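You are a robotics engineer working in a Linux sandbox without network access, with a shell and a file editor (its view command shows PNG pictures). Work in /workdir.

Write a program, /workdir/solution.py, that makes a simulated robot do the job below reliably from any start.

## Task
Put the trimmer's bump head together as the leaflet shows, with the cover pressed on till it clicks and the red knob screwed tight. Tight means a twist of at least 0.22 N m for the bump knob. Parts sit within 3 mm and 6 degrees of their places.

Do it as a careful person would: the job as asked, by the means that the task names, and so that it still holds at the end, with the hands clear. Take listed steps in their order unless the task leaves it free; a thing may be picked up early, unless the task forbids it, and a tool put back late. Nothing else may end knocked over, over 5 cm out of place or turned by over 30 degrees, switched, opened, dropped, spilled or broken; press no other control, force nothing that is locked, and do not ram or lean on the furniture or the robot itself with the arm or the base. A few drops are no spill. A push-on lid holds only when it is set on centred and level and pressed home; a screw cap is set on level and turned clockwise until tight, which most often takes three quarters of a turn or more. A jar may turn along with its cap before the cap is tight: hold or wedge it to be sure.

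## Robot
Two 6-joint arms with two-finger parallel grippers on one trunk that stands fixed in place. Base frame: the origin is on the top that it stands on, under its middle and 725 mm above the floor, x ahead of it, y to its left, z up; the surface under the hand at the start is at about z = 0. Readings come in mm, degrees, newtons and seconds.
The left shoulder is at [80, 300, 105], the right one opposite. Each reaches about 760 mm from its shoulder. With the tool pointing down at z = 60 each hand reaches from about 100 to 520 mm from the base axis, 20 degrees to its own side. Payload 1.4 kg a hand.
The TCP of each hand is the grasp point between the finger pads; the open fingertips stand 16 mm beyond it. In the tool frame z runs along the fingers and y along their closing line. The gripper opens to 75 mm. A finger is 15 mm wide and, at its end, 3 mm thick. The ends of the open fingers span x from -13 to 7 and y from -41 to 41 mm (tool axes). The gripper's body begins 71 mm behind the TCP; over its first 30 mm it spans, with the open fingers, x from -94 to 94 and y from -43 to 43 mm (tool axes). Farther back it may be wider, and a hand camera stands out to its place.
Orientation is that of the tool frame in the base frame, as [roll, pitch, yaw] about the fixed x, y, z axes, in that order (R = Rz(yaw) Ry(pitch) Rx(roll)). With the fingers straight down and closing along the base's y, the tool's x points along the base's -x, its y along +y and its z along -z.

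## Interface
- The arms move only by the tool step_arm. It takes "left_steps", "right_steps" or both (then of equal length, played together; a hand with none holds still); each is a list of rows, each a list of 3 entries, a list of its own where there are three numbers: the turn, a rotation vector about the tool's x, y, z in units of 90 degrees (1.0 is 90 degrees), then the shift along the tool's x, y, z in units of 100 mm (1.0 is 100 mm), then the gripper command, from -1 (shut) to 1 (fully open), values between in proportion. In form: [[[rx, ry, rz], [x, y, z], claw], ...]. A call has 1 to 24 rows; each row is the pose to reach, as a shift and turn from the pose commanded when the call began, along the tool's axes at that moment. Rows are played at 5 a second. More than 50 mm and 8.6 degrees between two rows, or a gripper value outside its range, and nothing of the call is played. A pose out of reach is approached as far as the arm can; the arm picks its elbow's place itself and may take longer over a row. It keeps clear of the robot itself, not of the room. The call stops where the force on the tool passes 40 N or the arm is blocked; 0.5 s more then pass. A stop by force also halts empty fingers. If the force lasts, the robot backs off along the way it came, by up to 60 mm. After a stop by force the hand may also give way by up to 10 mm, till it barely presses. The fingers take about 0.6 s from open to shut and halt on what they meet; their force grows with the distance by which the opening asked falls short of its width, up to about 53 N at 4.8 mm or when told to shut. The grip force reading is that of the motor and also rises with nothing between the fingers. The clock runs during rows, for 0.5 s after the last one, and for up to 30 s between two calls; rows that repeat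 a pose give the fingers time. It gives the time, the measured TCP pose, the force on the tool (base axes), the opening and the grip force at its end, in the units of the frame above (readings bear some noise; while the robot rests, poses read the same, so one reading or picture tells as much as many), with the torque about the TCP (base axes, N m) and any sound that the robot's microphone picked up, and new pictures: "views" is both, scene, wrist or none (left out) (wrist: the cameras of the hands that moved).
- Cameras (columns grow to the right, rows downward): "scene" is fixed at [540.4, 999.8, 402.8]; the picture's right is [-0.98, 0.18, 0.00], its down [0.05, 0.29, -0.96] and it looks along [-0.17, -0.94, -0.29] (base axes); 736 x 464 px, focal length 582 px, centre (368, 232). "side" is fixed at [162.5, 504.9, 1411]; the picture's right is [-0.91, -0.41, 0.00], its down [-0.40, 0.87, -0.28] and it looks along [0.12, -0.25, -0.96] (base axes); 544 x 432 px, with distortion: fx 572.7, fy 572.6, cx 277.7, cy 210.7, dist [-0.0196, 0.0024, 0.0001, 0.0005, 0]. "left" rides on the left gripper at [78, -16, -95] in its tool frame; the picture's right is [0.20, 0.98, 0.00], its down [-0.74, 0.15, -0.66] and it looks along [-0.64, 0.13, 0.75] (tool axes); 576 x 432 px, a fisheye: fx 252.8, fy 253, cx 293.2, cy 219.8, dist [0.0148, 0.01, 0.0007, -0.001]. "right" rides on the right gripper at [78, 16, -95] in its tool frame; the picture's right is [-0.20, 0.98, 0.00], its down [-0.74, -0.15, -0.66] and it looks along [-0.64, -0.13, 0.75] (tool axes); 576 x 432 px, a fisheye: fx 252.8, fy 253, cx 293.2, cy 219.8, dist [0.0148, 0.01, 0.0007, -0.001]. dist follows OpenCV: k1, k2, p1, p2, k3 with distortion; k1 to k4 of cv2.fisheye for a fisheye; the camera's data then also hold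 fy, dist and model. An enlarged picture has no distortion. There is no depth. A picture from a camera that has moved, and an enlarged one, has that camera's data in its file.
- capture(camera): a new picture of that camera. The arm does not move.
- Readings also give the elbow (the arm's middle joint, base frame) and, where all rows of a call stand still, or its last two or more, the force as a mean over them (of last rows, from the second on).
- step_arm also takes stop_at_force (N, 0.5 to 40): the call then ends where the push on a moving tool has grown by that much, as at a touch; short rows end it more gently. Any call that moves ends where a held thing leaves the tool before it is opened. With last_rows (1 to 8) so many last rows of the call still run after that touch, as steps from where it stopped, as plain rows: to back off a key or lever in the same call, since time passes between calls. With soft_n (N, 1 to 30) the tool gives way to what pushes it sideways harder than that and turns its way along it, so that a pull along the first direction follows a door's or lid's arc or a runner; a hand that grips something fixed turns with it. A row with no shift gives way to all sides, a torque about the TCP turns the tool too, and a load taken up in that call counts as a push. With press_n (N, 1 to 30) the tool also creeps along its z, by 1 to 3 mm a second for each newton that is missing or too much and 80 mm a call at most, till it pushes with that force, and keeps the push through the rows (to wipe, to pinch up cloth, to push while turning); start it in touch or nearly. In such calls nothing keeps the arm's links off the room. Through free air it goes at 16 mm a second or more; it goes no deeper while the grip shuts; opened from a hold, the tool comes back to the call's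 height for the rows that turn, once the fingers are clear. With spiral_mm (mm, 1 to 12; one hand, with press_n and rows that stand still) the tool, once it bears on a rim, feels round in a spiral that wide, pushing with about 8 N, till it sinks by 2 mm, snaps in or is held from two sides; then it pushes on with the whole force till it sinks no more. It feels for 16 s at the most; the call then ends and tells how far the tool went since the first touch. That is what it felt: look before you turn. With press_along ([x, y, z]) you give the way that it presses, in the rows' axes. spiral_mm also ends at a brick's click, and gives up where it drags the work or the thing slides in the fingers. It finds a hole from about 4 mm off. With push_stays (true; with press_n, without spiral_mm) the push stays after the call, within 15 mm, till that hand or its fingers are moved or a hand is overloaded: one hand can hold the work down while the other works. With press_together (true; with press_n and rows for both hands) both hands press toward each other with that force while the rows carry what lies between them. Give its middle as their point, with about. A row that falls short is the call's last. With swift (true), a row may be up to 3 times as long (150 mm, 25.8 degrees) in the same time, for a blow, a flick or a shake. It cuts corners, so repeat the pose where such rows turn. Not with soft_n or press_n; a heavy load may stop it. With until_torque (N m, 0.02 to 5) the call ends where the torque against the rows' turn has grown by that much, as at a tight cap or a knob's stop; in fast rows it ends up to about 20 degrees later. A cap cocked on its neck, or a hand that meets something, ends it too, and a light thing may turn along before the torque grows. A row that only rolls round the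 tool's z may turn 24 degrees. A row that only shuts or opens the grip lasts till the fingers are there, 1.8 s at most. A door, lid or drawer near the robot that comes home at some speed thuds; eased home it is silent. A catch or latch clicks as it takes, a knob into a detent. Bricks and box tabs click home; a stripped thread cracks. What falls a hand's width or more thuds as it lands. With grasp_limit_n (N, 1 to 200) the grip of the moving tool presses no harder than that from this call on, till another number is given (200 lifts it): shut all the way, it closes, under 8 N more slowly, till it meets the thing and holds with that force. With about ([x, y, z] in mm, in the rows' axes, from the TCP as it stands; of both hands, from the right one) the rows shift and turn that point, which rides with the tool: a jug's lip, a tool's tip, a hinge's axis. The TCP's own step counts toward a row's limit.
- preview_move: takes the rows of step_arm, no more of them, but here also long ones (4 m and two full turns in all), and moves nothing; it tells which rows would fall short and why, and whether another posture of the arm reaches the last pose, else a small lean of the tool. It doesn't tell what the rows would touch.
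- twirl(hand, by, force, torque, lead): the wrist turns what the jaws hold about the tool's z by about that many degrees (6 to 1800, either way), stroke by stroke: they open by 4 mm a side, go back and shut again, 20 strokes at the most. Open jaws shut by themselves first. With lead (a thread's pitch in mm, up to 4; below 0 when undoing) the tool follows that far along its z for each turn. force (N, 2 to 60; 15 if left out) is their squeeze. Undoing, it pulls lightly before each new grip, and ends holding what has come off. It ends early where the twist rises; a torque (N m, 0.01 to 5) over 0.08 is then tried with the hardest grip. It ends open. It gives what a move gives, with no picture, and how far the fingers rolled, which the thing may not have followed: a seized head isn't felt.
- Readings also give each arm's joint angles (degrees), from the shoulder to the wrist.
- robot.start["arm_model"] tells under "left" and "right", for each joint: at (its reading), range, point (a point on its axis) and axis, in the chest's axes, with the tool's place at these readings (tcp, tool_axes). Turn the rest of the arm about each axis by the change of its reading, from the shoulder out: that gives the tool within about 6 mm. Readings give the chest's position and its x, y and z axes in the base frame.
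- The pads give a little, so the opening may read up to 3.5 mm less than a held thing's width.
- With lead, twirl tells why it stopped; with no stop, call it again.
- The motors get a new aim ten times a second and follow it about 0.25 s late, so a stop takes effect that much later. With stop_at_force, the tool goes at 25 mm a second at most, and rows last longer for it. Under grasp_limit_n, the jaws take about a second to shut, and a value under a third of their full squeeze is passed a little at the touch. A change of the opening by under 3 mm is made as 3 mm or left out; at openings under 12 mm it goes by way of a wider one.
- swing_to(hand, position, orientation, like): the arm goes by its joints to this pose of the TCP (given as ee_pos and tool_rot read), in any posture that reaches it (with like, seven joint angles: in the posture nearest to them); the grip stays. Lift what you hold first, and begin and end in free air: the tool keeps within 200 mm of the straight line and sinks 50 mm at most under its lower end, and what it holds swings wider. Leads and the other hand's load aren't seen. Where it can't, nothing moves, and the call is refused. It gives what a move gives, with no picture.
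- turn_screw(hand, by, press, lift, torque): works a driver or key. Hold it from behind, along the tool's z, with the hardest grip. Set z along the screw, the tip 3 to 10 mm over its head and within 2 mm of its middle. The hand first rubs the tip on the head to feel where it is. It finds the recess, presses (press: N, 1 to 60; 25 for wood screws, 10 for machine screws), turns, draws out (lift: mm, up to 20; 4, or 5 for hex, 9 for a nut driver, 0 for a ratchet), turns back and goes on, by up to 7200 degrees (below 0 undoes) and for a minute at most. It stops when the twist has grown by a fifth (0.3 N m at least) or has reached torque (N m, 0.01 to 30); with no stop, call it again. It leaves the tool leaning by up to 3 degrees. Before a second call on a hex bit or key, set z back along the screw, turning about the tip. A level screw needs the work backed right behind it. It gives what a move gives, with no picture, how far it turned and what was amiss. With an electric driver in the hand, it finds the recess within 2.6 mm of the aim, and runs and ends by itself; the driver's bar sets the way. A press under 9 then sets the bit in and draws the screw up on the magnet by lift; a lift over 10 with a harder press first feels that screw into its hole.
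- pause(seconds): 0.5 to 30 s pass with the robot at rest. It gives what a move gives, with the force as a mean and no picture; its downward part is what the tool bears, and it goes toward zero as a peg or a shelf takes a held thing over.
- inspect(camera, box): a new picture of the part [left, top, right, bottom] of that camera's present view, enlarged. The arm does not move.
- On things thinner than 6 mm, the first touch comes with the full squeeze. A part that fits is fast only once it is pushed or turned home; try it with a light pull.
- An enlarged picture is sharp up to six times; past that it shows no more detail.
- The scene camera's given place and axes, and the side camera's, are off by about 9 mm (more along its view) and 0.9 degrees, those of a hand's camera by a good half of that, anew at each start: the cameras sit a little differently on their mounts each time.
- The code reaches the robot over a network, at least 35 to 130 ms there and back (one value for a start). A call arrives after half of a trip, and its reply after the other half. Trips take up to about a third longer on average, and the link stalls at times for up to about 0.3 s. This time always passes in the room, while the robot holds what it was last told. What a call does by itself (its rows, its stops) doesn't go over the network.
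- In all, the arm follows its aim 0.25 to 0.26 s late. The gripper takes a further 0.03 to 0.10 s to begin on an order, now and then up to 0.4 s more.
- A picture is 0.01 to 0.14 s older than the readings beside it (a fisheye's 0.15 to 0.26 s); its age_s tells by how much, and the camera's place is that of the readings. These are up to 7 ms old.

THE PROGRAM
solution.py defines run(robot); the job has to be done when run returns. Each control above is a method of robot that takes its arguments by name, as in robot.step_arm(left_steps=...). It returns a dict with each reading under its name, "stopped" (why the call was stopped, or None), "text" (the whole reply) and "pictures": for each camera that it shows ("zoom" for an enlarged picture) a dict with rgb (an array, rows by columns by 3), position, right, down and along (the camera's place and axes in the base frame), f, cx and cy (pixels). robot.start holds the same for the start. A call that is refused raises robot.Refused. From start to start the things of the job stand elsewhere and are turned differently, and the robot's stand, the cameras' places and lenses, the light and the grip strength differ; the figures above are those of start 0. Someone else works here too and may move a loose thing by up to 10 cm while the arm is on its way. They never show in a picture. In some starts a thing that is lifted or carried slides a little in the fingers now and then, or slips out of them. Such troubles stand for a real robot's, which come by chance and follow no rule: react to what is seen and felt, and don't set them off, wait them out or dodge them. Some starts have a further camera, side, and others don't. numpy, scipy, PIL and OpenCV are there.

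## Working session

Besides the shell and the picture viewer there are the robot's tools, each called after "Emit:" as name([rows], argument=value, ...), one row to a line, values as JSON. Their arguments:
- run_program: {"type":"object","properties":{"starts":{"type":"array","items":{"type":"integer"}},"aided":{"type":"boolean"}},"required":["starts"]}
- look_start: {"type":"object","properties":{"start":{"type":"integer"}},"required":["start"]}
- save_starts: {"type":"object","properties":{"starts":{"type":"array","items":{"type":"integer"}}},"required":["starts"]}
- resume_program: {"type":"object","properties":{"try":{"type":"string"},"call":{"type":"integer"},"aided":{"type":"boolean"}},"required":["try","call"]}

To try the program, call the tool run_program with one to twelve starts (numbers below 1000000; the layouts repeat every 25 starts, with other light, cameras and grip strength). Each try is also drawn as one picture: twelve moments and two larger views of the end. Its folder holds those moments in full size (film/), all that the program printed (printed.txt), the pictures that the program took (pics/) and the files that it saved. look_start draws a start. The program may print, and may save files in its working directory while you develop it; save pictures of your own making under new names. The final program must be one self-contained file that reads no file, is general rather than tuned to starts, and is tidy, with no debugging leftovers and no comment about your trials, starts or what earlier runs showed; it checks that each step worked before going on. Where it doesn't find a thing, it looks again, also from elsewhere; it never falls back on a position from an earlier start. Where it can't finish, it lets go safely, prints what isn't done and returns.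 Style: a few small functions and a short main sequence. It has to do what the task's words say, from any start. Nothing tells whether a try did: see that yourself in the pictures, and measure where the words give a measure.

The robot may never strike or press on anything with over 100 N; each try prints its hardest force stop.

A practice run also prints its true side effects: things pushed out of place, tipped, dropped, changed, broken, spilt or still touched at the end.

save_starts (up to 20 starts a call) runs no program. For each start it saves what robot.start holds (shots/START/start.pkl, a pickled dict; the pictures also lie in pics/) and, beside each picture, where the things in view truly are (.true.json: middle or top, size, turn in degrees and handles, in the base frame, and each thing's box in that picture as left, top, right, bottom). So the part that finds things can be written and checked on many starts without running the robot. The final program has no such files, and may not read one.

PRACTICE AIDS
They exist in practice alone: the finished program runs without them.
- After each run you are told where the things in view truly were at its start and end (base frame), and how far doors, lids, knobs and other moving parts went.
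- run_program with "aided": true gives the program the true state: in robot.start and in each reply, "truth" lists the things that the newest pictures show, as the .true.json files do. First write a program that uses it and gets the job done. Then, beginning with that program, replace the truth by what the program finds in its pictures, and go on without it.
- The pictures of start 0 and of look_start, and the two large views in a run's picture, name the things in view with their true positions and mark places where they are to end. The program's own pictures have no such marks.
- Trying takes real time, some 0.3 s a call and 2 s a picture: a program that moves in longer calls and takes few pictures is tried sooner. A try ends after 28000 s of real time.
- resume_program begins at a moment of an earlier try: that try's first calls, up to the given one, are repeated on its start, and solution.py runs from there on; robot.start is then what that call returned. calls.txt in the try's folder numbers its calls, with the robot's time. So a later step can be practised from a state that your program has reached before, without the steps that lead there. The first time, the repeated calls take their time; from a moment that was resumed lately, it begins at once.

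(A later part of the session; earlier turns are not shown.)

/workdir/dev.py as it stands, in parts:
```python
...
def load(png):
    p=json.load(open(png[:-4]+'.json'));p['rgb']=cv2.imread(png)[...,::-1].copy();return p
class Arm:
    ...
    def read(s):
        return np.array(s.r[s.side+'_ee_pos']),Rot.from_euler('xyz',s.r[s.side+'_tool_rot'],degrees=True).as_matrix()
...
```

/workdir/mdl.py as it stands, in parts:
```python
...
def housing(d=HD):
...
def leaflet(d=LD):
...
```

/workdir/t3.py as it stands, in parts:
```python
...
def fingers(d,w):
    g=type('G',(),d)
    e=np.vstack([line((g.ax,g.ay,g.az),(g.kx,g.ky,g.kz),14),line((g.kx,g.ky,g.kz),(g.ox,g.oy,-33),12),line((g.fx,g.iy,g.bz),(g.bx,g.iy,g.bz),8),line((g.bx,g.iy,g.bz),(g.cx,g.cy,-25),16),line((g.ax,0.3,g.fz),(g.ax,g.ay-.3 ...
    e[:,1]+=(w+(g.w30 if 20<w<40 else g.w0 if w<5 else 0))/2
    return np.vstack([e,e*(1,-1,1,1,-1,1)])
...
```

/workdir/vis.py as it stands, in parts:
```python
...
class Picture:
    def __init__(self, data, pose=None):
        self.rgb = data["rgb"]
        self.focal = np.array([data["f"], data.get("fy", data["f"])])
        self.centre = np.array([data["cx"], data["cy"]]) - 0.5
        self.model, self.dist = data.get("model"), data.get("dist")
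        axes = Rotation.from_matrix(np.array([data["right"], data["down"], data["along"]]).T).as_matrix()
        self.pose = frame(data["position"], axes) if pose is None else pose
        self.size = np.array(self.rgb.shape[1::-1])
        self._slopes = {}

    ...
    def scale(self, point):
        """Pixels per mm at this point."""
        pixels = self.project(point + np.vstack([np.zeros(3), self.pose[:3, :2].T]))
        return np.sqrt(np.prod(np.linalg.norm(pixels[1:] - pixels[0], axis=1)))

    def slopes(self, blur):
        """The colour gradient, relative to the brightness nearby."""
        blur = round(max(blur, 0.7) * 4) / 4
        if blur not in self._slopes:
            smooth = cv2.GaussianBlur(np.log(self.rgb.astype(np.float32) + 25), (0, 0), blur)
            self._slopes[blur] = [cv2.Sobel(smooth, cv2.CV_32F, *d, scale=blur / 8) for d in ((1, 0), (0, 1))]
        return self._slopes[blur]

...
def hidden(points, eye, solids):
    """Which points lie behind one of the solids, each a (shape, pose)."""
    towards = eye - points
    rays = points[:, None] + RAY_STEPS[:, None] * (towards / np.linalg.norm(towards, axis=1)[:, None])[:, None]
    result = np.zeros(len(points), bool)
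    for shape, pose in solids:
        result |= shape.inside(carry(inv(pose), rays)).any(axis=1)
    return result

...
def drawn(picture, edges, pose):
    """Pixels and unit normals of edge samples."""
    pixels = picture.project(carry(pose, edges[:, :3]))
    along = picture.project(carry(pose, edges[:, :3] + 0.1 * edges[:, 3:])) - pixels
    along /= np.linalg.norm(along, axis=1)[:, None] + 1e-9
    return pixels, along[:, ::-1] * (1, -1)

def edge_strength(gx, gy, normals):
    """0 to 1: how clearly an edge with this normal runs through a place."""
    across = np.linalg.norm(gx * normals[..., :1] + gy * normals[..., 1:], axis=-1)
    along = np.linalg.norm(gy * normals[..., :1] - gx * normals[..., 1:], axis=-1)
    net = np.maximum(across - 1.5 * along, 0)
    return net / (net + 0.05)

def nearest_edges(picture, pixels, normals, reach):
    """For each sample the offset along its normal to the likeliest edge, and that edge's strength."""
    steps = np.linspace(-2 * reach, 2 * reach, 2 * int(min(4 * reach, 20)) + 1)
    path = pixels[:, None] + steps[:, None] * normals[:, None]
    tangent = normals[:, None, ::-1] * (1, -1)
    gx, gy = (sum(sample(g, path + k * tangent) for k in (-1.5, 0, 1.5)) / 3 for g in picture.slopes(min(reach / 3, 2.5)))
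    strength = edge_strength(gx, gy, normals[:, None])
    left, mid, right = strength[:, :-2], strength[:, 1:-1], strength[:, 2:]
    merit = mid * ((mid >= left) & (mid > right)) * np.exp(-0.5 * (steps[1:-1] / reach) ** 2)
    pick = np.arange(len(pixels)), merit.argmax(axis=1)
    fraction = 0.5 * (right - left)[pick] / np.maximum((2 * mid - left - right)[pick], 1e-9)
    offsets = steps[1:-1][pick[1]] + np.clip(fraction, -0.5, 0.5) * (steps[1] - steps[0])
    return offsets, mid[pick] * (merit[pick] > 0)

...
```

```bash
mkdir -p /workdir/src && cd /workdir/src && cat > a_geo.py <<'E'
"""Assembles the trimmer's bump head: eyelets, spring, spool, cover and knob. Lengths in mm, angles in radians."""
from dataclasses import dataclass

import cv2
import numpy as np
from scipy.optimize import least_squares
from scipy.spatial.transform import Rotation


class Failed(Exception):
    """A step did not work out."""


# ------------------------------------------------------------------ poses

def turn(vector):
    return cv2.Rodrigues(np.array(vector, float))[0]


def rotvec(matrix):
    return Rotation.from_matrix(matrix[:3, :3]).as_rotvec()


def frame(place=(0, 0, 0), axes=np.eye(3)):
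    pose = np.eye(4)
    pose[:3, :3], pose[:3, 3] = axes, place
    return pose


def upright(x, y, z, yaw=0.0):
    return frame((x, y, z), turn((0, 0, yaw)))


def pointing(place, heading, tilt=0.0, roll=0.0):
    """A tool pose: fingers down, leaning by tilt toward heading, then rolled about the fingers."""
    return frame(place, turn((0, 0, heading)) @ turn((0, -tilt, 0)) @ turn((0, 0, roll)) @ np.diag([-1, 1, -1]))


def inv(pose):
    return frame(-pose[:3, :3].T @ pose[:3, 3], pose[:3, :3].T)


def carry(pose, points):
    return np.asarray(points, float) @ pose[:3, :3].T + pose[:3, 3]


def raised(pose, height):
    return frame((0, 0, height)) @ pose


def nudged(pose, delta):
    """The pose shifted and turned about its own origin, along the base axes."""
    return frame(pose[:3, 3] + delta[:3], turn(delta[3:]) @ pose[:3, :3])


def gap(start, goal):
    """The nudge that takes start to goal."""
    return np.r_[goal[:3, 3] - start[:3, 3], rotvec(goal[:3, :3] @ start[:3, :3].T)]


def yaw_of(pose):
    return np.arctan2(-pose[0, 1], pose[1, 1])


def wrap(angle, period=2 * np.pi):
    return (angle + period / 2) % period - period / 2


E
cat > b_shapes.py <<'E'
# ------------------------------------------------------------------ shapes

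def line(a, b, n):
    """Samples of a straight edge: rows of point and direction."""
    a, b = np.array(a, float), np.array(b, float)
    points = a + np.outer((np.arange(n) + 1) / (n + 1), b - a)
    return np.c_[points, np.tile((b - a) / np.linalg.norm(b - a), (n, 1))]


def ring(radius, z, n, x=0.0, y=0.0):
    angle = (np.arange(n) + 0.5) * 2 * np.pi / n
    c, s = np.cos(angle), np.sin(angle)
    return np.c_[x + radius * c, y + radius * s, np.full(n, z), -s, c, np.zeros(n)]


def quartered(*edges):
    """The edges and their mirror images in x and in y."""
    return np.vstack([np.vstack(edges) * (sx, sy, 1, sx, sy, 1) for sx in (1, -1) for sy in (1, -1)])


def oblong(half_x, half_y, z, n):
    return quartered(line((half_x, 0, z), (half_x, half_y, z), n), line((0, half_y, z), (half_x, half_y, z), n))


def tube(p, radius, low, high, bore=-np.inf):
    """How far the points are from an upright cylinder or tube; below 0 inside."""
    r, z = np.hypot(p[..., 0], p[..., 1]), p[..., 2]
    return np.maximum(np.maximum(bore - r, r - radius), np.maximum(low - z, z - high))


def block(p, half_x, half_y, low, high):
    sideways = np.maximum(abs(p[..., 0]) - half_x, abs(p[..., 1]) - half_y)
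    return np.maximum(sideways, np.maximum(low - p[..., 2], p[..., 2] - high))


def union(*distances):
    return np.minimum.reduce(distances)


class Shape:
    """Edge samples, round flanks (radius, low, high, samples) and a distance function, in a thing's own frame."""

    def __init__(self, edges, flanks, distance):
        self.edges, self.flanks, self.distance = np.vstack(edges), flanks, distance
        self.middle = self.edges[:, :3].mean(axis=0)

    def outline(self, eye):
        parts = [self.edges]
        bearing, reach = np.arctan2(eye[1], eye[0]), np.hypot(eye[0], eye[1])
        for radius, low, high, n in self.flanks:
            for angle in bearing + np.arccos(min(1, radius / reach)) * np.array([1, -1]):
                x, y = radius * np.cos(angle), radius * np.sin(angle)
                parts.append(line((x, y, low), (x, y, high), n))
        return np.vstack(parts)


def housing_shape():
    rim = np.vstack([ring(42.9, 80, 96), ring(38.95, 80, 96)])
    slot = [line((x, 5.77, 64), (x, 5.77, 80), 6) for x in (38.52, 42.51)]
    slot += [line((x, 5.77, 64), (x + 0.4, 0, 64), 2) for x in (38.52, 42.51)] + [line((38.52, 5.77, 80), (42.51, 5.77, 80), 3)]
    edges = [rim[abs(rim[:, 1]) > 7.5], ring(42.9, 44.2, 48), ring(2.85, 116.3, 12), oblong(5.1, 5.1, 93, 2),
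             oblong(75, 65, 12.6, 8), oblong(75, 65, 0, 4),
             quartered(*slot, ring(4, 14.6, 8, 63, 53), line((5.1, 5.1, 69), (5.1, 5.1, 93), 8))]

    def distance(p):
        wall = np.maximum(tube(p, 42.8, 44.2, 80, 39.05), -block(p, 99, 5.9, 64, 999))
        return union(wall, tube(p, 42.8, 44.2, 48), block(p, 75, 65, 0, 12.6), tube(p, 25, 0, 44), tube(p, 7.5, 0, 69),
                     block(p, 5.1, 5.1, 0, 93), tube(p, 4, 0, 115.8))
    return Shape(edges, [(42.9, 44.2, 80, 8), (4.14, 96, 115, 6)], distance)


def leaflet_shape():
    edges = [line((u, 0, 0), (u, 320, 0), 14) for u in (-210, 210)]
    edges += [line((-210, v, 0), (210, v, 0), 20) for v in (0, 147, 285, 320)]
    edges += [line((u, 7, 0), (u, 285, 0), 12) for u in (-101, 0, 101)]
    edges = np.vstack([*edges, oblong(46.5, 41, 0, 3) + (152.5, 66, 0, 0, 0, 0), ring(30, 0, 12, 152.5, 66)])
    slope = turn((np.radians(55), 0, 0))
    edges = np.c_[edges[:, :3] @ slope.T + (0, -96, 2), edges[:, 3:] @ slope.T]
    return Shape([edges], [], lambda p: np.maximum(block(p, 210, 97, 0, 265), (p - (0, -96, 2)) @ slope[:, 2] + 1))


def finger_shape(opening):
    """The edges of the fingers that their camera sees, and the hand as a solid."""
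    edges = np.vstack([line((6.8, 3.12, 15.4), (7.0, 7.82, -11.6), 14), line((7.0, 7.82, -11.6), (7.15, 15.67, -30.6), 12),
                       line((2.5, 0, 15), (-4.65, 0, 15), 8), line((-4.65, 0, 15), (-37.3, 0.86, -22.6), 16),
                       line((6.8, 0.3, 16.2), (6.8, 2.8, 16.2), 3)]) + (0, opening / 2, 0, 0, 0, 0)

    def distance(p):
        x, y, up = p[..., 0], abs(p[..., 1]) - opening / 2, 16 - p[..., 2]
        finger = np.maximum.reduce([-y, y - 3 - np.maximum(0.175 * up, 0.415 * up - 6.6), x - 7, -4.5 - 0.87 * up - x, -up, up - 72])
        return union(finger - 0.7, block(p + (41, 0, 0), 54, opening / 2 + 32, -89, -52))
    return Shape([edges, edges * (1, -1, 1, 1, -1, 1)], [], distance)


def hand_balls(opening):
    """Balls (x, y, z, radius) that fill the fingers and, with room to spare, the gripper and its camera."""
    balls = [(x, opening / 2 + r, 16 - up, r)
             for up, r in ((1.6, 1.6), (7, 2.2), (14, 2.8), (22, 3.5), (32, 5), (44, 8), (58, 12), (70, 17))
             for x in np.linspace(7 - r, r - 4.7 - 0.87 * up, 4)]
    balls += [(x, y, -87, 23) for x in (-78, -50, -22, 4) for y in (9, 27)]
    balls += [(-44, 0, -120, 42), (-44, 0, -160, 42), (45, 8, -115, 20), (83, 16, -104, 26)]
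    return np.vstack([balls, np.array(balls) * (1, -1, 1, 1)])


HOUSING, LEAFLET = housing_shape(), leaflet_shape()
MAST = Shape([ring(50, 0, 8)], [], lambda p: union(tube(p, 52, 0, 115), tube(p, 30, 0, 999)))
E
cat > c_vision.py <<'E'
# ------------------------------------------------------------------ fitting shapes to pictures

RAY_STEPS = np.r_[np.arange(0.6, 12, 0.8), np.arange(12, 130, 2.0)]
DIRECTIONS = np.float32([(np.cos(angle), np.sin(angle)) for angle in np.arange(12) * np.pi / 12])


class Picture:
    def __init__(self, data, pose=None):
        self.rgb, self.size = data["rgb"], np.array(data["rgb"].shape[1::-1])
        self.focal = np.array([data["f"], data.get("fy", data["f"])])
        self.centre = np.array([data["cx"], data["cy"]]) - 0.5
        self.bend = [*data["dist"][::-1], 1] if data.get("model") == "fisheye" else None
        axes = Rotation.from_matrix(np.array([data["right"], data["down"], data["along"]]).T).as_matrix()
        self.pose = frame(data["position"], axes) if pose is None else pose
        self.cache = {}

    def project(self, points):
        c = (np.asarray(points, float) - self.pose[:3, 3]) @ self.pose[:3, :3]
        r = np.hypot(c[..., 0], c[..., 1]) + 1e-9
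        if self.bend:
            angle = np.arctan2(r, c[..., 2])
            bent = angle * np.polyval(self.bend, np.minimum(angle, 1.5) ** 2)
        else:
            bent = r / np.maximum(c[..., 2], 1e-3)
        return c[..., :2] * (bent / r)[..., None] * self.focal + self.centre

    def covers(self, pixels, margin=3):
        inside = np.all((pixels >= margin) & (pixels < self.size - 1 - margin), axis=-1)
        return inside & (np.linalg.norm(pixels - self.centre, axis=-1) < 1.1 * self.focal[0] - margin)

    def scale(self, point):
        """Pixels per mm at this point."""
        pixels = self.project(point + np.vstack([np.zeros(3), self.pose[:3, :2].T]))
        return np.sqrt(np.prod(np.linalg.norm(pixels[1:] - pixels[0], axis=1)))

    def slopes(self, blur):
        """The colour gradient, relative to the brightness nearby."""
        blur = round(max(blur, 0.7) * 4) / 4
        if blur not in self.cache:
            smooth = cv2.GaussianBlur(np.log(self.rgb.astype(np.float32) + 25), (0, 0), blur)
            self.cache[blur] = [cv2.Sobel(smooth, cv2.CV_32F, *d, scale=blur / 8) for d in ((1, 0), (0, 1))]
        return self.cache[blur]


def sample(image, pixels):
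    pixels = np.asarray(pixels, np.float32)
    return cv2.remap(image, pixels[..., 0], pixels[..., 1], cv2.INTER_LINEAR, borderMode=cv2.BORDER_REPLICATE)


def hidden(points, eye, solids, steps=RAY_STEPS):
    """Which points lie behind one of the solids, each a (shape, pose)."""
    towards = eye - points
    rays = points[:, None] + steps[:, None] * (towards / np.linalg.norm(towards, axis=1)[:, None])[:, None]
    result = np.zeros(len(points), bool)
    for shape, pose in solids:
        result |= (shape.distance(carry(inv(pose), rays)) < 0).any(axis=1)
    return result


def visible_edges(picture, shape, pose, others):
    eye = picture.pose[:3, 3]
    edges = shape.outline(carry(inv(pose), eye))
    edges = edges[picture.covers(picture.project(carry(pose, edges[:, :3])))]
    return edges[~hidden(carry(pose, edges[:, :3]), eye, others)]


def drawn(picture, edges, pose):
    """Pixels and unit normals of edge samples."""
    pixels = picture.project(carry(pose, edges[:, :3]))
    along = picture.project(carry(pose, edges[:, :3] + 0.1 * edges[:, 3:])) - pixels
    along /= np.linalg.norm(along, axis=1)[:, None] + 1e-9
    return pixels, along[:, ::-1] * (1, -1)


def direction_index(normals):
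    return np.round(np.arctan2(normals[..., 1], normals[..., 0]) * 12 / np.pi).astype(int) % 12


def edge_strength(gx, gy, normals):
    """0 to 1: how clearly an edge with this normal runs through a place."""
    across = np.linalg.norm(gx * normals[..., :1] + gy * normals[..., 1:], axis=-1)
    along = np.linalg.norm(gy * normals[..., :1] - gx * normals[..., 1:], axis=-1)
    net = np.maximum(across - 1.5 * along, 0)
    return net / (net + 0.05)


def nearest_edges(picture, pixels, normals, reach):
    """For each sample the offset along its normal to the likeliest edge, and that edge's strength."""
    steps = np.linspace(-2 * reach, 2 * reach, 2 * int(min(4 * reach, 20)) + 1)
    path = pixels[:, None] + steps[:, None] * normals[:, None]
    tangent = normals[:, None, ::-1] * (1, -1)
    gx, gy = (sum(sample(g, path + k * tangent) for k in (-1.5, 0, 1.5)) / 3 for g in picture.slopes(min(reach / 3, 2.5)))
    strength = edge_strength(gx, gy, normals[:, None])
    left, mid, right = strength[:, :-2], strength[:, 1:-1], strength[:, 2:]
    merit = mid * ((mid >= left) & (mid > right)) * np.exp(-0.5 * (steps[1:-1] / reach) ** 2)
    pick = np.arange(len(pixels)), merit.argmax(axis=1)
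    fraction = 0.5 * (right - left)[pick] / np.maximum((2 * mid - left - right)[pick], 1e-9)
    offsets = steps[1:-1][pick[1]] + np.clip(fraction, -0.5, 0.5) * (steps[1] - steps[0])
    return offsets, mid[pick] * (merit[pick] > 0)


@dataclass
class Fit:
    score: float
    pose: np.ndarray
    information: np.ndarray


def refine(picture, shape, pose, spread, others, reach=2.0, prior=None):
    """Pulls the shape's edges onto the picture's from up to reach mm. spread: how far the prior pose is trusted."""
    prior = pose if prior is None else prior
    stiffness = np.diag(1 / np.square(spread))
    scale = picture.scale(carry(pose, shape.middle))
    for pixel_reach in np.geomspace(max(reach * scale, 1), max(0.25 * scale, 1), 5):
        edges = visible_edges(picture, shape, pose, [(shape, pose), *others] if others is not None else [])
        if len(edges) < 15:
            return Fit(0.0, pose, np.zeros((6, 6)))
        for _ in range(3):
            pixels, normals = drawn(picture, edges, pose)
            offsets, strength = nearest_edges(picture, pixels, normals, pixel_reach)
            rates = np.array([((picture.project(carry(nudged(pose, d), edges[:, :3])) - pixels) * normals).sum(1) * 1e3
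                              for d in np.eye(6) * 1e-3]).T
            step, noise = np.zeros(6), max(pixel_reach, 0.3 * scale)
            for _ in range(4):
                agreement = strength / (1 + ((offsets - rates @ step) / (0.7 * pixel_reach)) ** 2) ** 2
                information = rates.T @ (rates * agreement[:, None]) / noise ** 2
                pull = rates.T @ (agreement * offsets) / noise ** 2 + stiffness @ gap(pose, prior)
                step = np.linalg.solve(information + stiffness, pull)
            pose = nudged(pose, step)
    return Fit(agreement.mean(), pose, information)


def slid(picture, shape, pose, shift):
    """The pose moved in its level so that its image moves by shift."""
    point = carry(pose, shape.middle)
    goal, move = picture.project(point) + shift, np.zeros(6)
    for _ in range(4):
        here, *beside = picture.project(point + move[:3] + [(0, 0, 0), (1, 0, 0), (0, 1, 0)])
        move[:2] += np.linalg.lstsq((beside - here).T, goal - here, rcond=None)[0]
    return nudged(pose, move)


def search(picture, shape, poses, span, others, grain):
    """Slides the outline of each pose over the picture by up to span mm; the poses found, best first."""
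    scale = picture.scale(carry(poses[0], shape.middle))
    stride = max(1, round(grain * scale))
    gx, gy = (g[::stride, ::stride] for g in picture.slopes(0.6 * stride))
    pad = int(span * scale / stride) + 1
    layers = [np.pad(cv2.GaussianBlur(edge_strength(gx, gy, normal), (0, 0), 0.7), pad) for normal in DIRECTIONS]
    found = []
    for pose in poses:
        edges = visible_edges(picture, shape, pose, [(shape, pose), *others] if others is not None else [])
        pixels, normals = drawn(picture, edges, pose)
        cells = (pixels / stride + 0.5).astype(int).clip(0, np.array(gx.shape[1::-1]) - 1)
        total = np.zeros((2 * pad + 1, 2 * pad + 1), np.float32)
        for (u, v), index in zip(cells, direction_index(normals)):
            total += layers[index][v:v + 2 * pad + 1, u:u + 2 * pad + 1]
        shift = (np.array(np.unravel_index(total.argmax(), total.shape)[::-1]) - pad) * stride
        found.append((total.max() / max(len(edges), 30), slid(picture, shape, pose, shift)))
    return [pose for _, pose in sorted(found, key=lambda entry: -entry[0])]


def locate(picture, shape, guess, span, spread, others, yaws=(0,), heights=(0,), grain=0.8):
    """The best fit of the shape within span mm of the guess."""
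    poses = [nudged(guess, np.array([0, 0, z, 0, 0, yaw])) for z in heights for yaw in yaws]
    fits = [refine(picture, shape, pose, spread, others, 2.5 * grain)
            for pose in search(picture, shape, poses, span, others, grain)[:3]]
    return max(fits, key=lambda fit: fit.score)


def sweep(picture, edges, places, slack=1):
    """How well the edges fit the picture, give or take slack pixels, at each place (x, y, yaw) on the table."""
    gx, gy = picture.slopes(0.7)
    window = np.ones((2 * slack + 1,) * 2)
    layers = np.array([cv2.GaussianBlur(cv2.dilate(edge_strength(gx, gy, normal), window), (0, 0), 0.8) for normal in DIRECTIONS])
    layers -= cv2.GaussianBlur(layers.mean(axis=0), (0, 0), 2 + slack)
    scores = []
    for batch in np.array_split(places, len(places) // 3000 + 1):
        axes = Rotation.from_euler("z", -batch[:, 2:]).as_matrix()
        points = edges[:, :3] @ axes + (batch * (1, 1, 0))[:, None]
        pixels = picture.project(points)
        along = picture.project(points + edges[:, 3:] @ axes) - pixels
        u, v = (pixels + 0.5).astype(int).clip(0, picture.size - 1).transpose(2, 0, 1)
        scores.append((layers[direction_index(along[..., ::-1] * (1, -1)), v, u] * picture.covers(pixels)).mean(axis=1))
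    return np.concatenate(scores)


def peaks(places, scores, apart, count):
    """The indices of the best places that lie this far apart."""
    found, scores = [], scores.copy()
    for _ in range(count):
        found.append(scores.argmax())
        scores[np.linalg.norm(places[:, :2] - places[found[-1], :2], axis=1) < apart] = -np.inf
    return found


E
cat > d_arm.py <<'E'
# ------------------------------------------------------------------ one arm

JOINTS = [0, 1, 3, 4, 5, 6]


class Arm:
    """An arm's kinematics, calibration, moves and camera. Joint angles are as the motors read them."""

    def __init__(self, robot, side):
        self.robot, self.side = robot, side
        self.inward = -1 if side == "left" else 1
        model, chest = robot.start["arm_model"][side], np.array(robot.start["chest position"])
        self.zero = np.radians(model["at"])[JOINTS]
        self.low, self.high = np.radians(np.array(model["range"])[JOINTS] + (1.5, -1.5)).T
        self.points = np.array(model["point"])[JOINTS] + chest
        self.axes = np.array(model["axis"])[JOINTS]
        self.axes /= np.linalg.norm(self.axes, axis=1)[:, None]
        self.base = self.points[0] * (1, 1, 0)
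        self.tool = frame(model["tcp"] + chest, Rotation.from_matrix(np.array(model["tool_axes"]).T).as_matrix())
        self.error = np.zeros(9)  # six joint offsets and the camera's turn about the TCP
        self.opening = 75.0
        self.load = None  # the part in the fingers
        self.note(robot.start)
        self.aim = self.joints.copy()
        self.lens = robot.start["pictures"][side]
        self.mount = inv(self.hand()) @ Picture(self.lens).pose

    def chain(self, angles):
        """The tool's pose and each joint's place and direction at these true angles."""
        pose, places, axes = np.eye(4), [], []
        for point, axis, angle in zip(self.points, self.axes, angles - self.zero):
            places.append(pose[:3, :3] @ point + pose[:3, 3])
            axes.append(pose[:3, :3] @ axis)
            swing = turn(axis * angle)
            pose = pose @ frame(point - swing @ point, swing)
        return pose @ self.tool, np.array(places), np.array(axes)

    def hand(self, joints=None):
        return self.chain((self.joints if joints is None else joints) + self.error[:6])[0]

    def camera(self, joints, error):
        return self.chain(joints + error[:6])[0] @ frame(axes=turn(error[6:])) @ self.mount

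    def solve(self, goal, angles, low=-np.inf, high=np.inf):
        """The true angles within the limits that come nearest to the goal, its place before its direction."""
        weights = np.array([1, 1, 1, 25, 25, 25])
        for _ in range(25):
            pose, places, axes = self.chain(angles)
            miss = gap(pose, goal) * weights
            rates = np.c_[np.cross(axes, pose[:3, 3] - places), axes].T * weights[:, None]
            step = np.linalg.solve(rates.T @ rates + np.eye(6), rates.T @ miss)
            rates *= ~((angles >= high) & (step > 0) | (angles <= low) & (step < 0))
            step = np.linalg.solve(rates.T @ rates + np.eye(6), rates.T @ miss)
            angles = np.clip(angles + step / max(1, 2.5 * abs(step).max()), low, high)
            if abs(step).max() < 2e-4:
                break
        return angles

    def nearest(self, goal, seed=None):
        """The joint angles that bring the hand nearest to this pose."""
        if seed is None:
            offset = goal[:3, 3] - self.base
            bearing = np.arctan2(offset[1], offset[0])
            seed = np.clip([-bearing, 0.4, 1.35, 1.1, np.pi / 2, wrap(yaw_of(goal) - bearing)], self.low, self.high)
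        error = self.error[:6]
        return self.solve(goal, seed + error, self.low + error, self.high + error) - error

    def reach(self, goal, seed=None):
        """The joint angles for this pose, or None where it is out of reach."""
        joints = self.nearest(goal, seed)
        miss = abs(gap(self.hand(joints), goal))
        return joints if miss[:3].max() < 0.5 and miss[3:].max() < 0.004 else None

    def polar(self, bearing, radius, z, tilt, roll=0):
        """Joint angles for a pose given round the arm's base, in degrees toward the other arm."""
        bearing, tilt, roll = np.radians([bearing * self.inward, tilt, roll * self.inward])
        return self.nearest(pointing(self.base + (radius * np.cos(bearing), radius * np.sin(bearing), z), bearing, tilt, roll))

    def balls(self, joints, opening, load=None):
        """Balls that fill the hand, its load and the forearm, in the base frame."""
        hand, places, _ = self.chain(joints + self.error[:6])
        balls = hand_balls(opening) if load is None else np.vstack([hand_balls(opening), load])
        forearm = np.vstack([np.linspace(places[2], places[3], 6), places[4]])
        return np.vstack([np.c_[carry(hand, balls[:, :3]), balls[:, 3]], np.c_[forearm, np.full(7, 42)]])

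    def note(self, reply):
        self.reply, self.width = reply, reply[self.side + "_width"]
        axes = Rotation.from_euler("xyz", reply[self.side + "_tool_rot"], degrees=True).as_matrix()
        self.joints = self.solve(frame(reply[self.side + "_ee_pos"], axes), np.radians(reply[self.side + "_joint angles"])[JOINTS])

    def play(self, path, **options):
        """Commands these joint angles, one to a row; False where the robot stopped short."""
        for first in range(0, len(path), 24):
            back = inv(self.chain(self.aim)[0])
            moves = [back @ self.chain(joints)[0] for joints in path[first:first + 24]]
            rows = [[list(rotvec(move) / (np.pi / 2)), list(move[:3, 3] / 100), self.opening / 37.5 - 1] for move in moves]
            self.note(self.robot.step_arm(**{self.side + "_steps": rows}, **options))
            self.aim = path[first:first + 24][-1]
            if self.reply["stopped"] or any("out of reach" in key for key in self.reply):
                self.aim = self.joints.copy()
                return False
        return True

    def stages(self, start, goal, pace):
        """Joint angles from start to goal that are at most pace mm apart at the hand."""
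        trace = [self.hand(joints) for joints in np.linspace(start, goal, 7)]
        steps = np.array([gap(a, b) for a, b in zip(trace, trace[1:])])
        longest = max(np.linalg.norm(steps[:, :3], axis=1).max() / pace, np.linalg.norm(steps[:, 3:], axis=1).max() / 0.12)
        return list(np.linspace(start, goal, int(6 * longest) + 2)[1:])

    def straight(self, start, delta, pace):
        """Joint angles that nudge the hand from start along a straight line."""
        count = int(max(np.linalg.norm(delta[:3]) / pace, np.linalg.norm(delta[3:]) / 0.1)) + 1
        path, origin = [start], self.hand(start)
        for k in range(count):
            path.append(self.nearest(nudged(origin, delta * (k + 1) / count), path[-1]))
        return path[1:]

    def shift(self, delta, pace=8.0, **options):
        path = self.straight(self.aim, np.r_[delta, np.zeros(6 - len(delta))], pace)
        return self.play(path + path[-1:], **options)

    def glide(self, goal, pace=8.0, **options):
        """Moves straight from where the hand is read to be, which takes up the joints' lag."""
        return self.shift(gap(self.hand(), goal), pace, **options)

    def grip(self, opening, **options):
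        self.opening = float(np.clip(opening, 0, 75))
        self.play([self.aim] * 3, **options)

    def view(self, data=None):
        """The picture as taken from where the camera now is."""
        picture = Picture(data or self.lens, self.camera(self.joints, self.error))
        picture.joints, picture.hand = self.joints.copy(), (finger_shape(self.width), self.hand())
        return picture

    def picture(self):
        return self.view(self.robot.capture(camera=self.side)["pictures"][self.side])

    def sees(self, point, margin=12):
        view = self.view()
        return view.covers(view.project(point), margin)

    def close_up(self, point, radius):
        view = self.view()
        half = min(radius * view.scale(point), 200)
        middle = np.clip(view.project(point), 10, view.size - 10)
        box = np.r_[np.maximum(middle - half, 0), np.minimum(middle + half, view.size)]
        return self.view(self.robot.inspect(camera=self.side, box=[int(v) for v in box])["pictures"]["zoom"])

    def find_fingers(self):
        """Corrects the camera's place on the hand by where it sees the open fingers; the fit's score."""
        picture = self.close_up(carry(self.hand(), (0, 0, -5)), 60)
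        picture.pose = self.mount
        fit = locate(picture, finger_shape(self.width), np.eye(4), 18, [8, 8, 8, 0.004, 0.004, 0.004], None,
                     heights=range(-18, 19, 3))
        if fit.score > 0.3:
            self.mount = inv(fit.pose) @ self.mount
        return fit.score


E
cd .. && cat > build.py <<'E'
import glob
open('/workdir/core.py','w').write(''.join(open(f).read().rstrip('\n')+'\n\n\n' for f in sorted(glob.glob('/workdir/src/*.py'))).rstrip('\n')+'\n')
E
python3 build.py && cat > t12.py <<'E'
from core import *
import pickle,glob,time
np.set_printoptions(precision=2,suppress=True,linewidth=150)
D=pickle.load(open('tmp/mounts.pkl','rb'));k=0
for f in sorted(glob.glob('runs/008_start*/log.pkl')):
    L,st=pickle.load(open(f,'rb'))
    for s in ('left','right'):
        l=[l for l in L if l['tag']=='fing' and l['side']==s][0]
        fit=locate(Picture(l['data'],l['mount']), finger_shape(l['width']), np.eye(4), 18, [8, 8, 8, 0.004, 0.004, 0.004], None,heights=range(-18, 19, 3))
        print('%.2f'%fit.score,fit.pose[:3,3],fit.pose[:3,3]-D[k][:3]);k+=1
class R: start=st
a=Arm(R,'left');t=time.time()
for b,r,z,ti,ro in ((0,200,220,20,0),(50,400,200,0,80),(80,640,200,45,0),(30,300,50,0,-110),(30,100,30,0,0)):
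    q=a.polar(b,r,z,ti,ro);h=a.hand(q);print(np.degrees(q),np.hypot(*(h[:2,3]-a.base[:2])),h[2,3],np.degrees(np.arccos(-h[2,2])))
print((time.time()-t)/5)
E
python3 t12.py
```

```text
0.66 [ 1.97  0.33 -6.49] [ 0.49  0.1  -2.73]
0.48 [ 2.83  4.48 -2.04] [ 0.72 -0.17 -2.58]
0.70 [-2.39  2.48  6.46] [ 0.59  0.14 -2.46]
0.70 [ 4.01  3.79 -3.55] [ 0.39 -0.02 -2.34]
0.58 [-0.7   1.07  8.84] [ 0.47 -0.02 -2.55]
0.64 [ 0.26  0.5  -2.12] [ 0.49  0.   -2.52]
0.47 [ 2.01  5.11 -4.3 ] [ 0.51 -0.09 -2.7 ]
0.64 [ 0.95 -2.29 -4.7 ] [ 0.53 -0.14 -2.34]
0.69 [-1.17 -3.98 -1.16] [ 0.48 -0.01 -2.19]
0.68 [-3.83 -1.38  4.59] [ 0.49  0.   -2.43]
0.64 [-7.64  0.84  8.17] [ 0.45 -0.04 -2.3 ]
0.57 [ 3.09 -5.12  4.5 ] [ 0.47 -0.09 -2.54]
0.59 [7.93 1.18 0.59] [ 0.51  0.02 -2.55]
0.66 [-2.97 -3.97 -0.95] [ 0.53 -0.12 -2.73]
0.65 [-1.16  5.54 -6.34] [ 0.59  0.06 -2.7 ]
0.65 [ 3.28  5.48 -6.4 ] [ 0.58 -0.02 -2.37]
0.65 [-7.68  1.57  2.09] [ 0.49 -0.   -2.54]
0.52 [ 2.4  -0.92 -0.06] [ 0.54 -0.03 -2.63]
[  0.01 -19.69  98.22  81.48  90.     0.  ] 199.99999994705993 219.9999998355475 20.000003238665673
[ 56.67  24.21  58.37  86.5   91.38 -74.35] 399.8418125611927 199.64400573188215 11.0146739042467
[80.01 60.98  8.59 62.92 90.   -0.  ] 607.0095766241287 179.96832886876996 47.518752894632485
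[ 21.73   6.03 115.51  58.46  90.   101.73] 299.9999999945589 49.99999999557592 nan
[ 30.01 -26.58 146.58  60.    90.     0.01] 99.99999997327478 30.000000004270888 0.0
0.005161857604980469/workdir/t12.py:14: RuntimeWarning: invalid value encountered in arccos
  q=a.polar(b,r,z,ti,ro);h=a.hand(q);print(np.degrees(q),np.hypot(*(h[:2,3]-a.base[:2])),h[2,3],np.degrees(np.arccos(-h[2,2])))
```

```bash
cd /workdir && python3 - <<'E'
import re
s=open('src/d_arm.py').read()
s=s.replace("""        self.points = np.array(model["point"])""","""        self.low[2] = np.radians(20)  # the elbow stays bent
        self.points = np.array(model["point"])""")
open('src/d_arm.py','w').write(s)
E
python3 build.py && cat > t13.py <<'E'
from core import *
import pickle,time,json,glob
np.set_printoptions(precision=2,suppress=True,linewidth=150)
D=pickle.load(open('tmp/survey.pkl','rb'))
for n,d in D.items():
    t=time.time();H=d['H'][:2,3]
    g=np.mgrid[-440:440:14,-440:440:14,-.7:.71:.1].reshape(3,-1).T;r=np.hypot(g[:,0],g[:,1]);g=g[(r>220)&(r<440)&(g[:,0]+H[0]>150)]
    g=np.c_[g[:,:2]+H,g[:,2]+np.arctan2(g[:,1],g[:,0])-np.pi/2]
    P=[Picture(d['views'][k]['data'],d['views'][k]['cal']) for k in (0,1,4,7,8,11)]
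    S=np.array([sweep(p,LEAFLET.edges[::2],g,3) for p in P]);s=S.sum(0);T=[t for t in d['truth'] if t['name']=='leaflet']
    print(n,len(g),end=' ')
    for i in peaks(g,s,40,3):
        print('%.2f'%s[i],(g[i,:2]-T[0]['centre'][:2]).round(),round(np.degrees(wrap(g[i,2]-np.radians(T[0]['yaw'])))),end=' | ') if T else print('%.2f'%s[i],g[i],end='')
    i=s.argmax();f=max([locate(p,LEAFLET,upright(*g[i,:2],0,g[i,2]),25,[20,20,4,.015,.015,.1],None,(-.05,0,.05),grain=2.5) for p in [P[k] for k in np.argsort(-S[:,i])[:2]]],key=lambda f:f.score)
    print('%.2f'%f.score,f.pose[:3,3]-(T[0]['centre'][:2]+[0] if T else 0),np.degrees(wrap(yaw_of(f.pose)-np.radians(T[0]['yaw'] if T else 0))).round(1),'t%.1f'%(time.time()-t))
E
python3 t13.py
```

```text
0 26610 1.26 [-4.  7.] 3 | 0.85 [80. 63.] -2 | 0.84 [ 10. -35.] -14 | 0.23 [ 9.59  1.72 -0.52] 0.6 t4.8
10 26610 0.63 [26.  9.] 1 | 0.57 [124.  23.] 2 | 0.43 [222.  51.] 7 | 0.29 [18.12 17.88  1.91] 2.8 t4.3
11 20655 1.34 [-4. 17.] -1 | 0.89 [ -4. -95.] 0 | 0.81 [-18. 115.] 4 | 0.27 [ 0.84  8.72 -0.91] 0.7 t3.8
14 24420 0.90 [-2. -6.] 0 | 0.64 [-44.  -6.] 9 | 0.61 [ 40. -20.] -10 | 0.29 [ 3.19 -9.34 -1.1 ] 0.0 t3.9
16 23820 1.34 [-3. -6.] -2 | 0.89 [ 67. -90.] 0 | 0.87 [-73.  64.] -1 | 0.31 [ -9.18 -12.5    0.37] -1.0 t3.9
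2 21150 1.19 [545.89 242.97  -1.59]0.72 [503.89 256.97  -1.35]0.70 [545.89 144.97  -1.6 ]0.34 [549.25 244.65  -3.68] -89.0 t3.5
22 25080 0.81 [  2. -22.] -2 | 0.52 [-110.   -8.] -1 | 0.52 [16. 20.] -13 | 0.32 [  0.78 -12.65   0.49] -1.1 t4.2
5 28155 1.38 [  7. -10.] -1 | 0.85 [77. 60.] 1 | 0.82 [  7. -52.] -15 | 0.31 [  3.14 -18.95  -2.89] -0.6 t4.5
7 19185 1.09 [-13. -10.] 1 | 0.77 [ 29. -10.] -12 | 0.66 [-55. -10.] 15 | 0.29 [ 0.21 -5.8  -2.52] 0.7 t3.4
```

```bash
cd /workdir && cat > src/e_scene.py <<'E'
# ------------------------------------------------------------------ the scene: obstacles, routes and calibration

HOME = (0, 190, 220, 20)
LOOKOUTS = [(10, 200, 220, 20), (55, 220, 230, 20), (35, 230, 270, 30, 100)]
ERROR_SPREAD = np.array([0.04] * 6 + [0.008] * 3)
TRAVEL_HEIGHT = 205


class Scene:
    """What is known of the table, and how the arms get about above it."""

    def __init__(self, robot):
        self.robot = robot
        self.arms = [Arm(robot, side) for side in ("left", "right")]
        self.housing = self.leaflet = None
        self.parts, self.sightings = [], []

    def solids(self, *without):
        fixed = [(MAST, np.eye(4)), (HOUSING, self.housing), (LEAFLET, self.leaflet)]
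        loose = [(part.kind.shape, part.pose) for part in self.parts if part not in without and not part.held]
        return [(shape, pose) for shape, pose in fixed + loose if pose is not None]

    def clearance(self, arm, balls, *without):
        """How far the balls keep from all known things and the other arm."""
        other = self.arms[arm is self.arms[0]]
        theirs = other.balls(other.joints, other.opening)[::3]
        between = np.linalg.norm(balls[:, None, :3] - theirs[:, :3], axis=2) - theirs[:, 3] - 25
        room = [shape.distance(carry(inv(pose), balls[:, :3])) for shape, pose in self.solids(*without)]
        return (union(between.min(axis=1), *room) - balls[:, 3]).min()

    def routes(self, arm, start, goal):
        """Ways from start to goal as lists of joint angles, the shortest first."""
        def lifted(joints, height):
            hand = arm.hand(joints)
            return arm.nearest(raised(hand, max(height - hand[2, 3], 0)), joints)

        def drawn_in(joints):
            return np.r_[joints[0], arm.polar(0, 170, 230, 20)[1:]]

        if np.linalg.norm(gap(arm.hand(start), arm.hand(goal))[:2]) < 120:
            yield [start, goal]
        for height in (TRAVEL_HEIGHT, TRAVEL_HEIGHT + 50):
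            first, last = lifted(start, height), lifted(goal, height)
            yield [start, first, last, goal]
            yield [start, first, drawn_in(first), drawn_in(last), last, goal]

    def travel(self, arm, goal):
        """Takes the arm to these joint angles by a route that keeps off everything."""
        load = arm.load.balls() if arm.load else None
        best, best_margin = None, -np.inf
        for corners in self.routes(arm, arm.aim, goal):
            path = [joints for a, b in zip(corners, corners[1:]) for joints in arm.stages(a, b, 30)]
            balls = [arm.balls(joints, max(arm.opening, arm.width), load) for joints in [arm.aim, *path]]
            room = np.array([min(self.clearance(arm, b), (b[:, 2] - b[:, 3]).min()) for b in balls])
            margin = (room - min(20, room[0] - 3, room[-1] - 3)).min()
            if margin > best_margin:
                best, best_margin = path, margin
            if margin >= 0:
                break
        if best_margin < -10 or not arm.play(best + best[-1:]):
            raise Failed("the arm's way is blocked")

    def calibrate(self):
        """Solves for the housing's pose and the arms' errors from all sightings of the housing."""
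        def misfit(x):
            errors = x[3:].reshape(2, 9)
            misses = [weight @ gap(upright(x[0], x[1], 0, x[2]), arm.camera(joints, errors[self.arms.index(arm)]) @ seen)
                      for arm, joints, seen, weight in self.sightings]
            return np.concatenate([*misses, (errors / ERROR_SPREAD).ravel()])

        start = np.r_[self.housing[:2, 3], yaw_of(self.housing), self.arms[0].error, self.arms[1].error]
        x = least_squares(misfit, start, loss="soft_l1", x_scale=[1, 1] + [0.005] * 19, ftol=1e-4).x
        self.housing = upright(x[0], x[1], 0, x[2])
        self.arms[0].error, self.arms[1].error = x[3:].reshape(2, 9)

    def add_sighting(self, arm, picture, fit):
        lever = np.eye(6)
        lever[:3, 3:] = np.cross(fit.pose[:3, 3] - arm.hand()[:3, 3], np.eye(3))
        noise = np.linalg.inv(fit.information + 1e-6 * np.eye(6)) + lever @ np.diag([1, 1, 1, 0.004, 0.004, 0.004]) ** 2 @ lever.T
        self.sightings.append((arm, picture.joints, inv(picture.pose) @ fit.pose, np.linalg.cholesky(np.linalg.inv(noise)).T))
        self.housing = fit.pose if self.housing is None else self.housing
        self.calibrate()

    def sight_housing(self, arm, guess=None):
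        """Takes a close-up of the housing for the calibration; False if it isn't there."""
        pose = self.housing if guess is None else guess
        if not arm.sees(carry(pose, (0, 0, 60)), 25):
            return False
        rough = sum(sighting[0] is arm for sighting in self.sightings) < 2
        picture = arm.close_up(carry(pose, (0, 0, 50)), 130 if rough and guess is None else 100)
        fit = locate(picture, HOUSING, pose, 70 if rough else 25, [30, 30, 30, 0.1, 0.1, 0.1], [picture.hand],
                     (-0.07, 0, 0.07) if rough else (0,), range(-30, 31, 15) if rough else (-8, 0, 8), 1.5)
        if fit.score > (0.33 if guess is None else 0.38):
            self.add_sighting(arm, picture, fit)
            return True
        return False

    def find_housing(self, arm, picture):
        places = np.mgrid[120:520:4, -400:400:4, 0:1].reshape(3, -1).T
        scores = sweep(picture, np.vstack([ring(42.9, 80, 32), ring(39, 80, 24)]), places)
        fits = [locate(picture, HOUSING, upright(*places[i]), 15, [30, 30, 20, 0.06, 0.06, 0.1], [picture.hand],
                       np.arange(18) * np.pi / 18, (-20, 0, 20), 1.5) for i in peaks(places, scores, 50, 4)]
        fits.sort(key=lambda fit: -fit.score)
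        return any(self.sight_housing(arm, fit.pose) for fit in fits[:2] if fit.score > 0.27)

    def find_leaflet(self, pictures):
        offsets = np.mgrid[-440:440:14, -440:440:14, -0.7:0.71:0.1].reshape(3, -1).T
        places = offsets + np.c_[np.tile(self.housing[:2, 3], (len(offsets), 1)), np.arctan2(-offsets[:, 0], offsets[:, 1])]
        places = places[(abs(np.hypot(offsets[:, 0], offsets[:, 1]) - 330) < 110) & (places[:, 0] > 150)]
        scores = np.array([sweep(picture, LEAFLET.edges[::2], places, 3) for picture in pictures])
        best = scores.sum(axis=0).argmax()
        guess = upright(*places[best, :2], 0, places[best, 2])
        self.leaflet = locate(pictures[scores[:, best].argmax()], LEAFLET, guess, 20, [20, 20, 2, 0.005, 0.005, 0.1], None,
                              (-0.05, 0, 0.05), grain=2.5).pose

    def wake(self, arm):
        """Draws the arm back from where it starts and lets its camera find the fingers."""
        offset = arm.hand()[:3, 3] - arm.base
        bearing = np.degrees(np.arctan2(offset[1], offset[0])) * arm.inward
        for place in ((bearing, np.hypot(*offset[:2]) - 10, max(offset[2], 160), 10), (bearing, *HOME[1:]), HOME):
            arm.play(arm.stages(arm.aim, arm.polar(*place), 30))
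        for place in LOOKOUTS:
            if arm.find_fingers() > 0.3:
                return
            self.travel(arm, arm.polar(*place))
        raise Failed("a hand's camera doesn't find the fingers")

    def survey(self):
        """Looks over the table with both hands, finds the housing and the leaflet and calibrates the arms on the housing."""
        views = []
        for arm in self.arms * 2:
            if sum(sighting[0] is arm for sighting in self.sightings) >= 2:
                continue
            arm.opening = 0.0
            for place in LOOKOUTS:
                self.travel(arm, arm.polar(*place))
                views.append((arm, arm.picture()))
                if self.housing is None:
                    self.find_housing(arm, views[-1][1])
                else:
                    self.sight_housing(arm)
            if self.housing is not None:
                self.circle_housing(arm)
            self.travel(arm, arm.polar(*HOME))
        if self.housing is None:
            raise Failed("the housing wasn't found")
        for arm, picture in views:
            picture.pose = arm.camera(picture.joints, arm.error)
        self.find_leaflet([picture for _, picture in views[-6:]])
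        return views

    def circle_housing(self, arm):
        offset = self.housing[:3, 3] - arm.base
        bearing, distance = np.degrees(np.arctan2(offset[1], offset[0])) * arm.inward, np.hypot(*offset[:2])
        arm.opening = 75.0
        for nearer, z, tilt, roll in ((130, 170, 0, 0), (40, 175, 15, 60), (40, 175, 15, -60)):
            self.travel(arm, arm.polar(bearing, np.clip(distance - nearer, 130, 330), z, tilt, roll))
            self.sight_housing(arm)
E
cat > dbg.py <<'E'
"""development hooks: overlays and logs"""
import core,cv2,numpy as np,pickle,os,time
from core import *
np.set_printoptions(precision=1,suppress=True,linewidth=170)
N=[0];LOG=[];T0=time.time();VERB=[False]
def show(pic,shape,pose,others=(),scale=1,img=None,col=(0,255,0)):
    im=cv2.resize(np.ascontiguousarray(pic.rgb[...,::-1]),None,fx=scale,fy=scale,interpolation=cv2.INTER_CUBIC) if img is None else img
    e=visible_edges(pic,shape,pose,[(shape,pose),*others] if others is not None else [])
    if len(e):
      px_,n=drawn(pic,e,pose)
      for p,nn in zip(px_,n):
        t=np.array([-nn[1],nn[0]])*1.5;c=(p+.5)*scale-.5
        cv2.line(im,tuple(((c-t)*16).astype(int)),tuple(((c+t)*16).astype(int)),col,1,cv2.LINE_AA,4)
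    return im
def name(shape):
    for k,v in vars(core).items():
        if v is shape or getattr(v,'shape',None) is shape: return k.lower()
    return 'fingers'
def log(*a):
    with open('dbg.txt','a') as f: print('[%d]'%N[0],*a,file=f)
def hook():
    os.makedirs('fits',exist_ok=True)
    loc=core.locate
    def locate(picture,shape,guess,span,spread,others,*a,**k):
        f=loc(picture,shape,guess,span,spread,others,*a,**k)
        if picture.bend and shape is HOUSING: return f
        if not hasattr(picture,'ov'): N[0]+=1;picture.n=N[0];picture.ov=None
        if f.score>.2 or picture.ov is None:
            picture.ov=show(picture,shape,f.pose,others,img=picture.ov,col=(0,255,0) if shape is HOUSING else (255,0,255))
            cv2.imwrite('fits/%03d.jpg'%picture.n,picture.ov)
        g=gap(guess,f.pose);log('fit',name(shape),'%.2f'%f.score,f.pose[:3,3],'moved',g[:3],np.degrees(g[3:]))
        return f
    core.locate=locate
    play=Arm.play
    def play2(self,path,**o):
        r=play(self,path,**o);R=self.reply;s=self.side
        snd=[(k,v) for k,v in R.items() if 'sound' in k or 'heard' in k or 'out of reach' in k]
        if not r or snd or o or VERB[0]: log('play',s,o,R['stopped'],snd,'at',self.hand()[:3,3],'F',R[s+'_contact_force'],R[s+'_ft_torque'],'w',self.width,'t',R['t'])
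        return r
    Arm.play=play2
E
python3 build.py && cat > solution.py <<'E'
import sys; sys.path.insert(0,'/workdir')
from dbg import *
def run(robot):
    hook();sc=Scene(robot)
    for a in sc.arms: sc.wake(a)
    views=sc.survey();out=[]
    print(sc.housing[:3,3],sc.leaflet[:3,3],[np.degrees(a.error) for a in sc.arms],len(sc.sightings))
    T={}
    def upd(r):
        tr=r.get('truth') or []
        if isinstance(tr,dict): tr=tr['things']
        for t in tr:
            k=t['name']
            if k=='line eyelet':
                near=[kk for kk in T if kk.startswith(k) and np.linalg.norm(np.subtract(T[kk]['centre'],t['centre']))<5]
                k=near[0] if near else k+str(len(T))
            T[k]=t
    upd(robot.start)
    for c in ('scene',): upd(robot.capture(camera=c))
    for k in list(T):
        if k in('leaflet','flower pot') or not any(w in k for w in('eyelet','spring','spool','knob')): continue
        c=np.array(T[k]['centre'],float);a=min(sc.arms,key=lambda a:np.linalg.norm(c-a.base));o=c-a.base;b=np.arctan2(o[1],o[0])
        if np.hypot(*o[:2])>560: continue
        a.opening=75
        for dz,tilt,roll in ((75,10,0),(45,20,0),(50,5,1.2)):
            q=a.nearest(pointing(c*(1,1,0)+(0,0,T[k]['size'][2]+dz),b,np.radians(tilt),roll))
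            if sc.clearance(a,a.balls(q,75))<12: continue
            sc.travel(a,q);r=robot.capture(camera=a.side);tr=r['truth'];tr=tr['things'] if isinstance(tr,dict) else tr
            t=min([t for t in tr if t['name']==T[k]['name']],key=lambda t:np.linalg.norm(c-t['centre']),default=None)
            if t is None: continue
            p=a.close_up(np.array(t['centre'],float),max(t['size'])*.6+22);p.hand=(a.width,p.hand[1]);p.cache={};out.append((t,p))
        sc.travel(a,a.polar(*HOME))
    pickle.dump(out,open('log.pkl','wb'));print(len(out),time.time()-T0)
E
```

```text
(no output)
```

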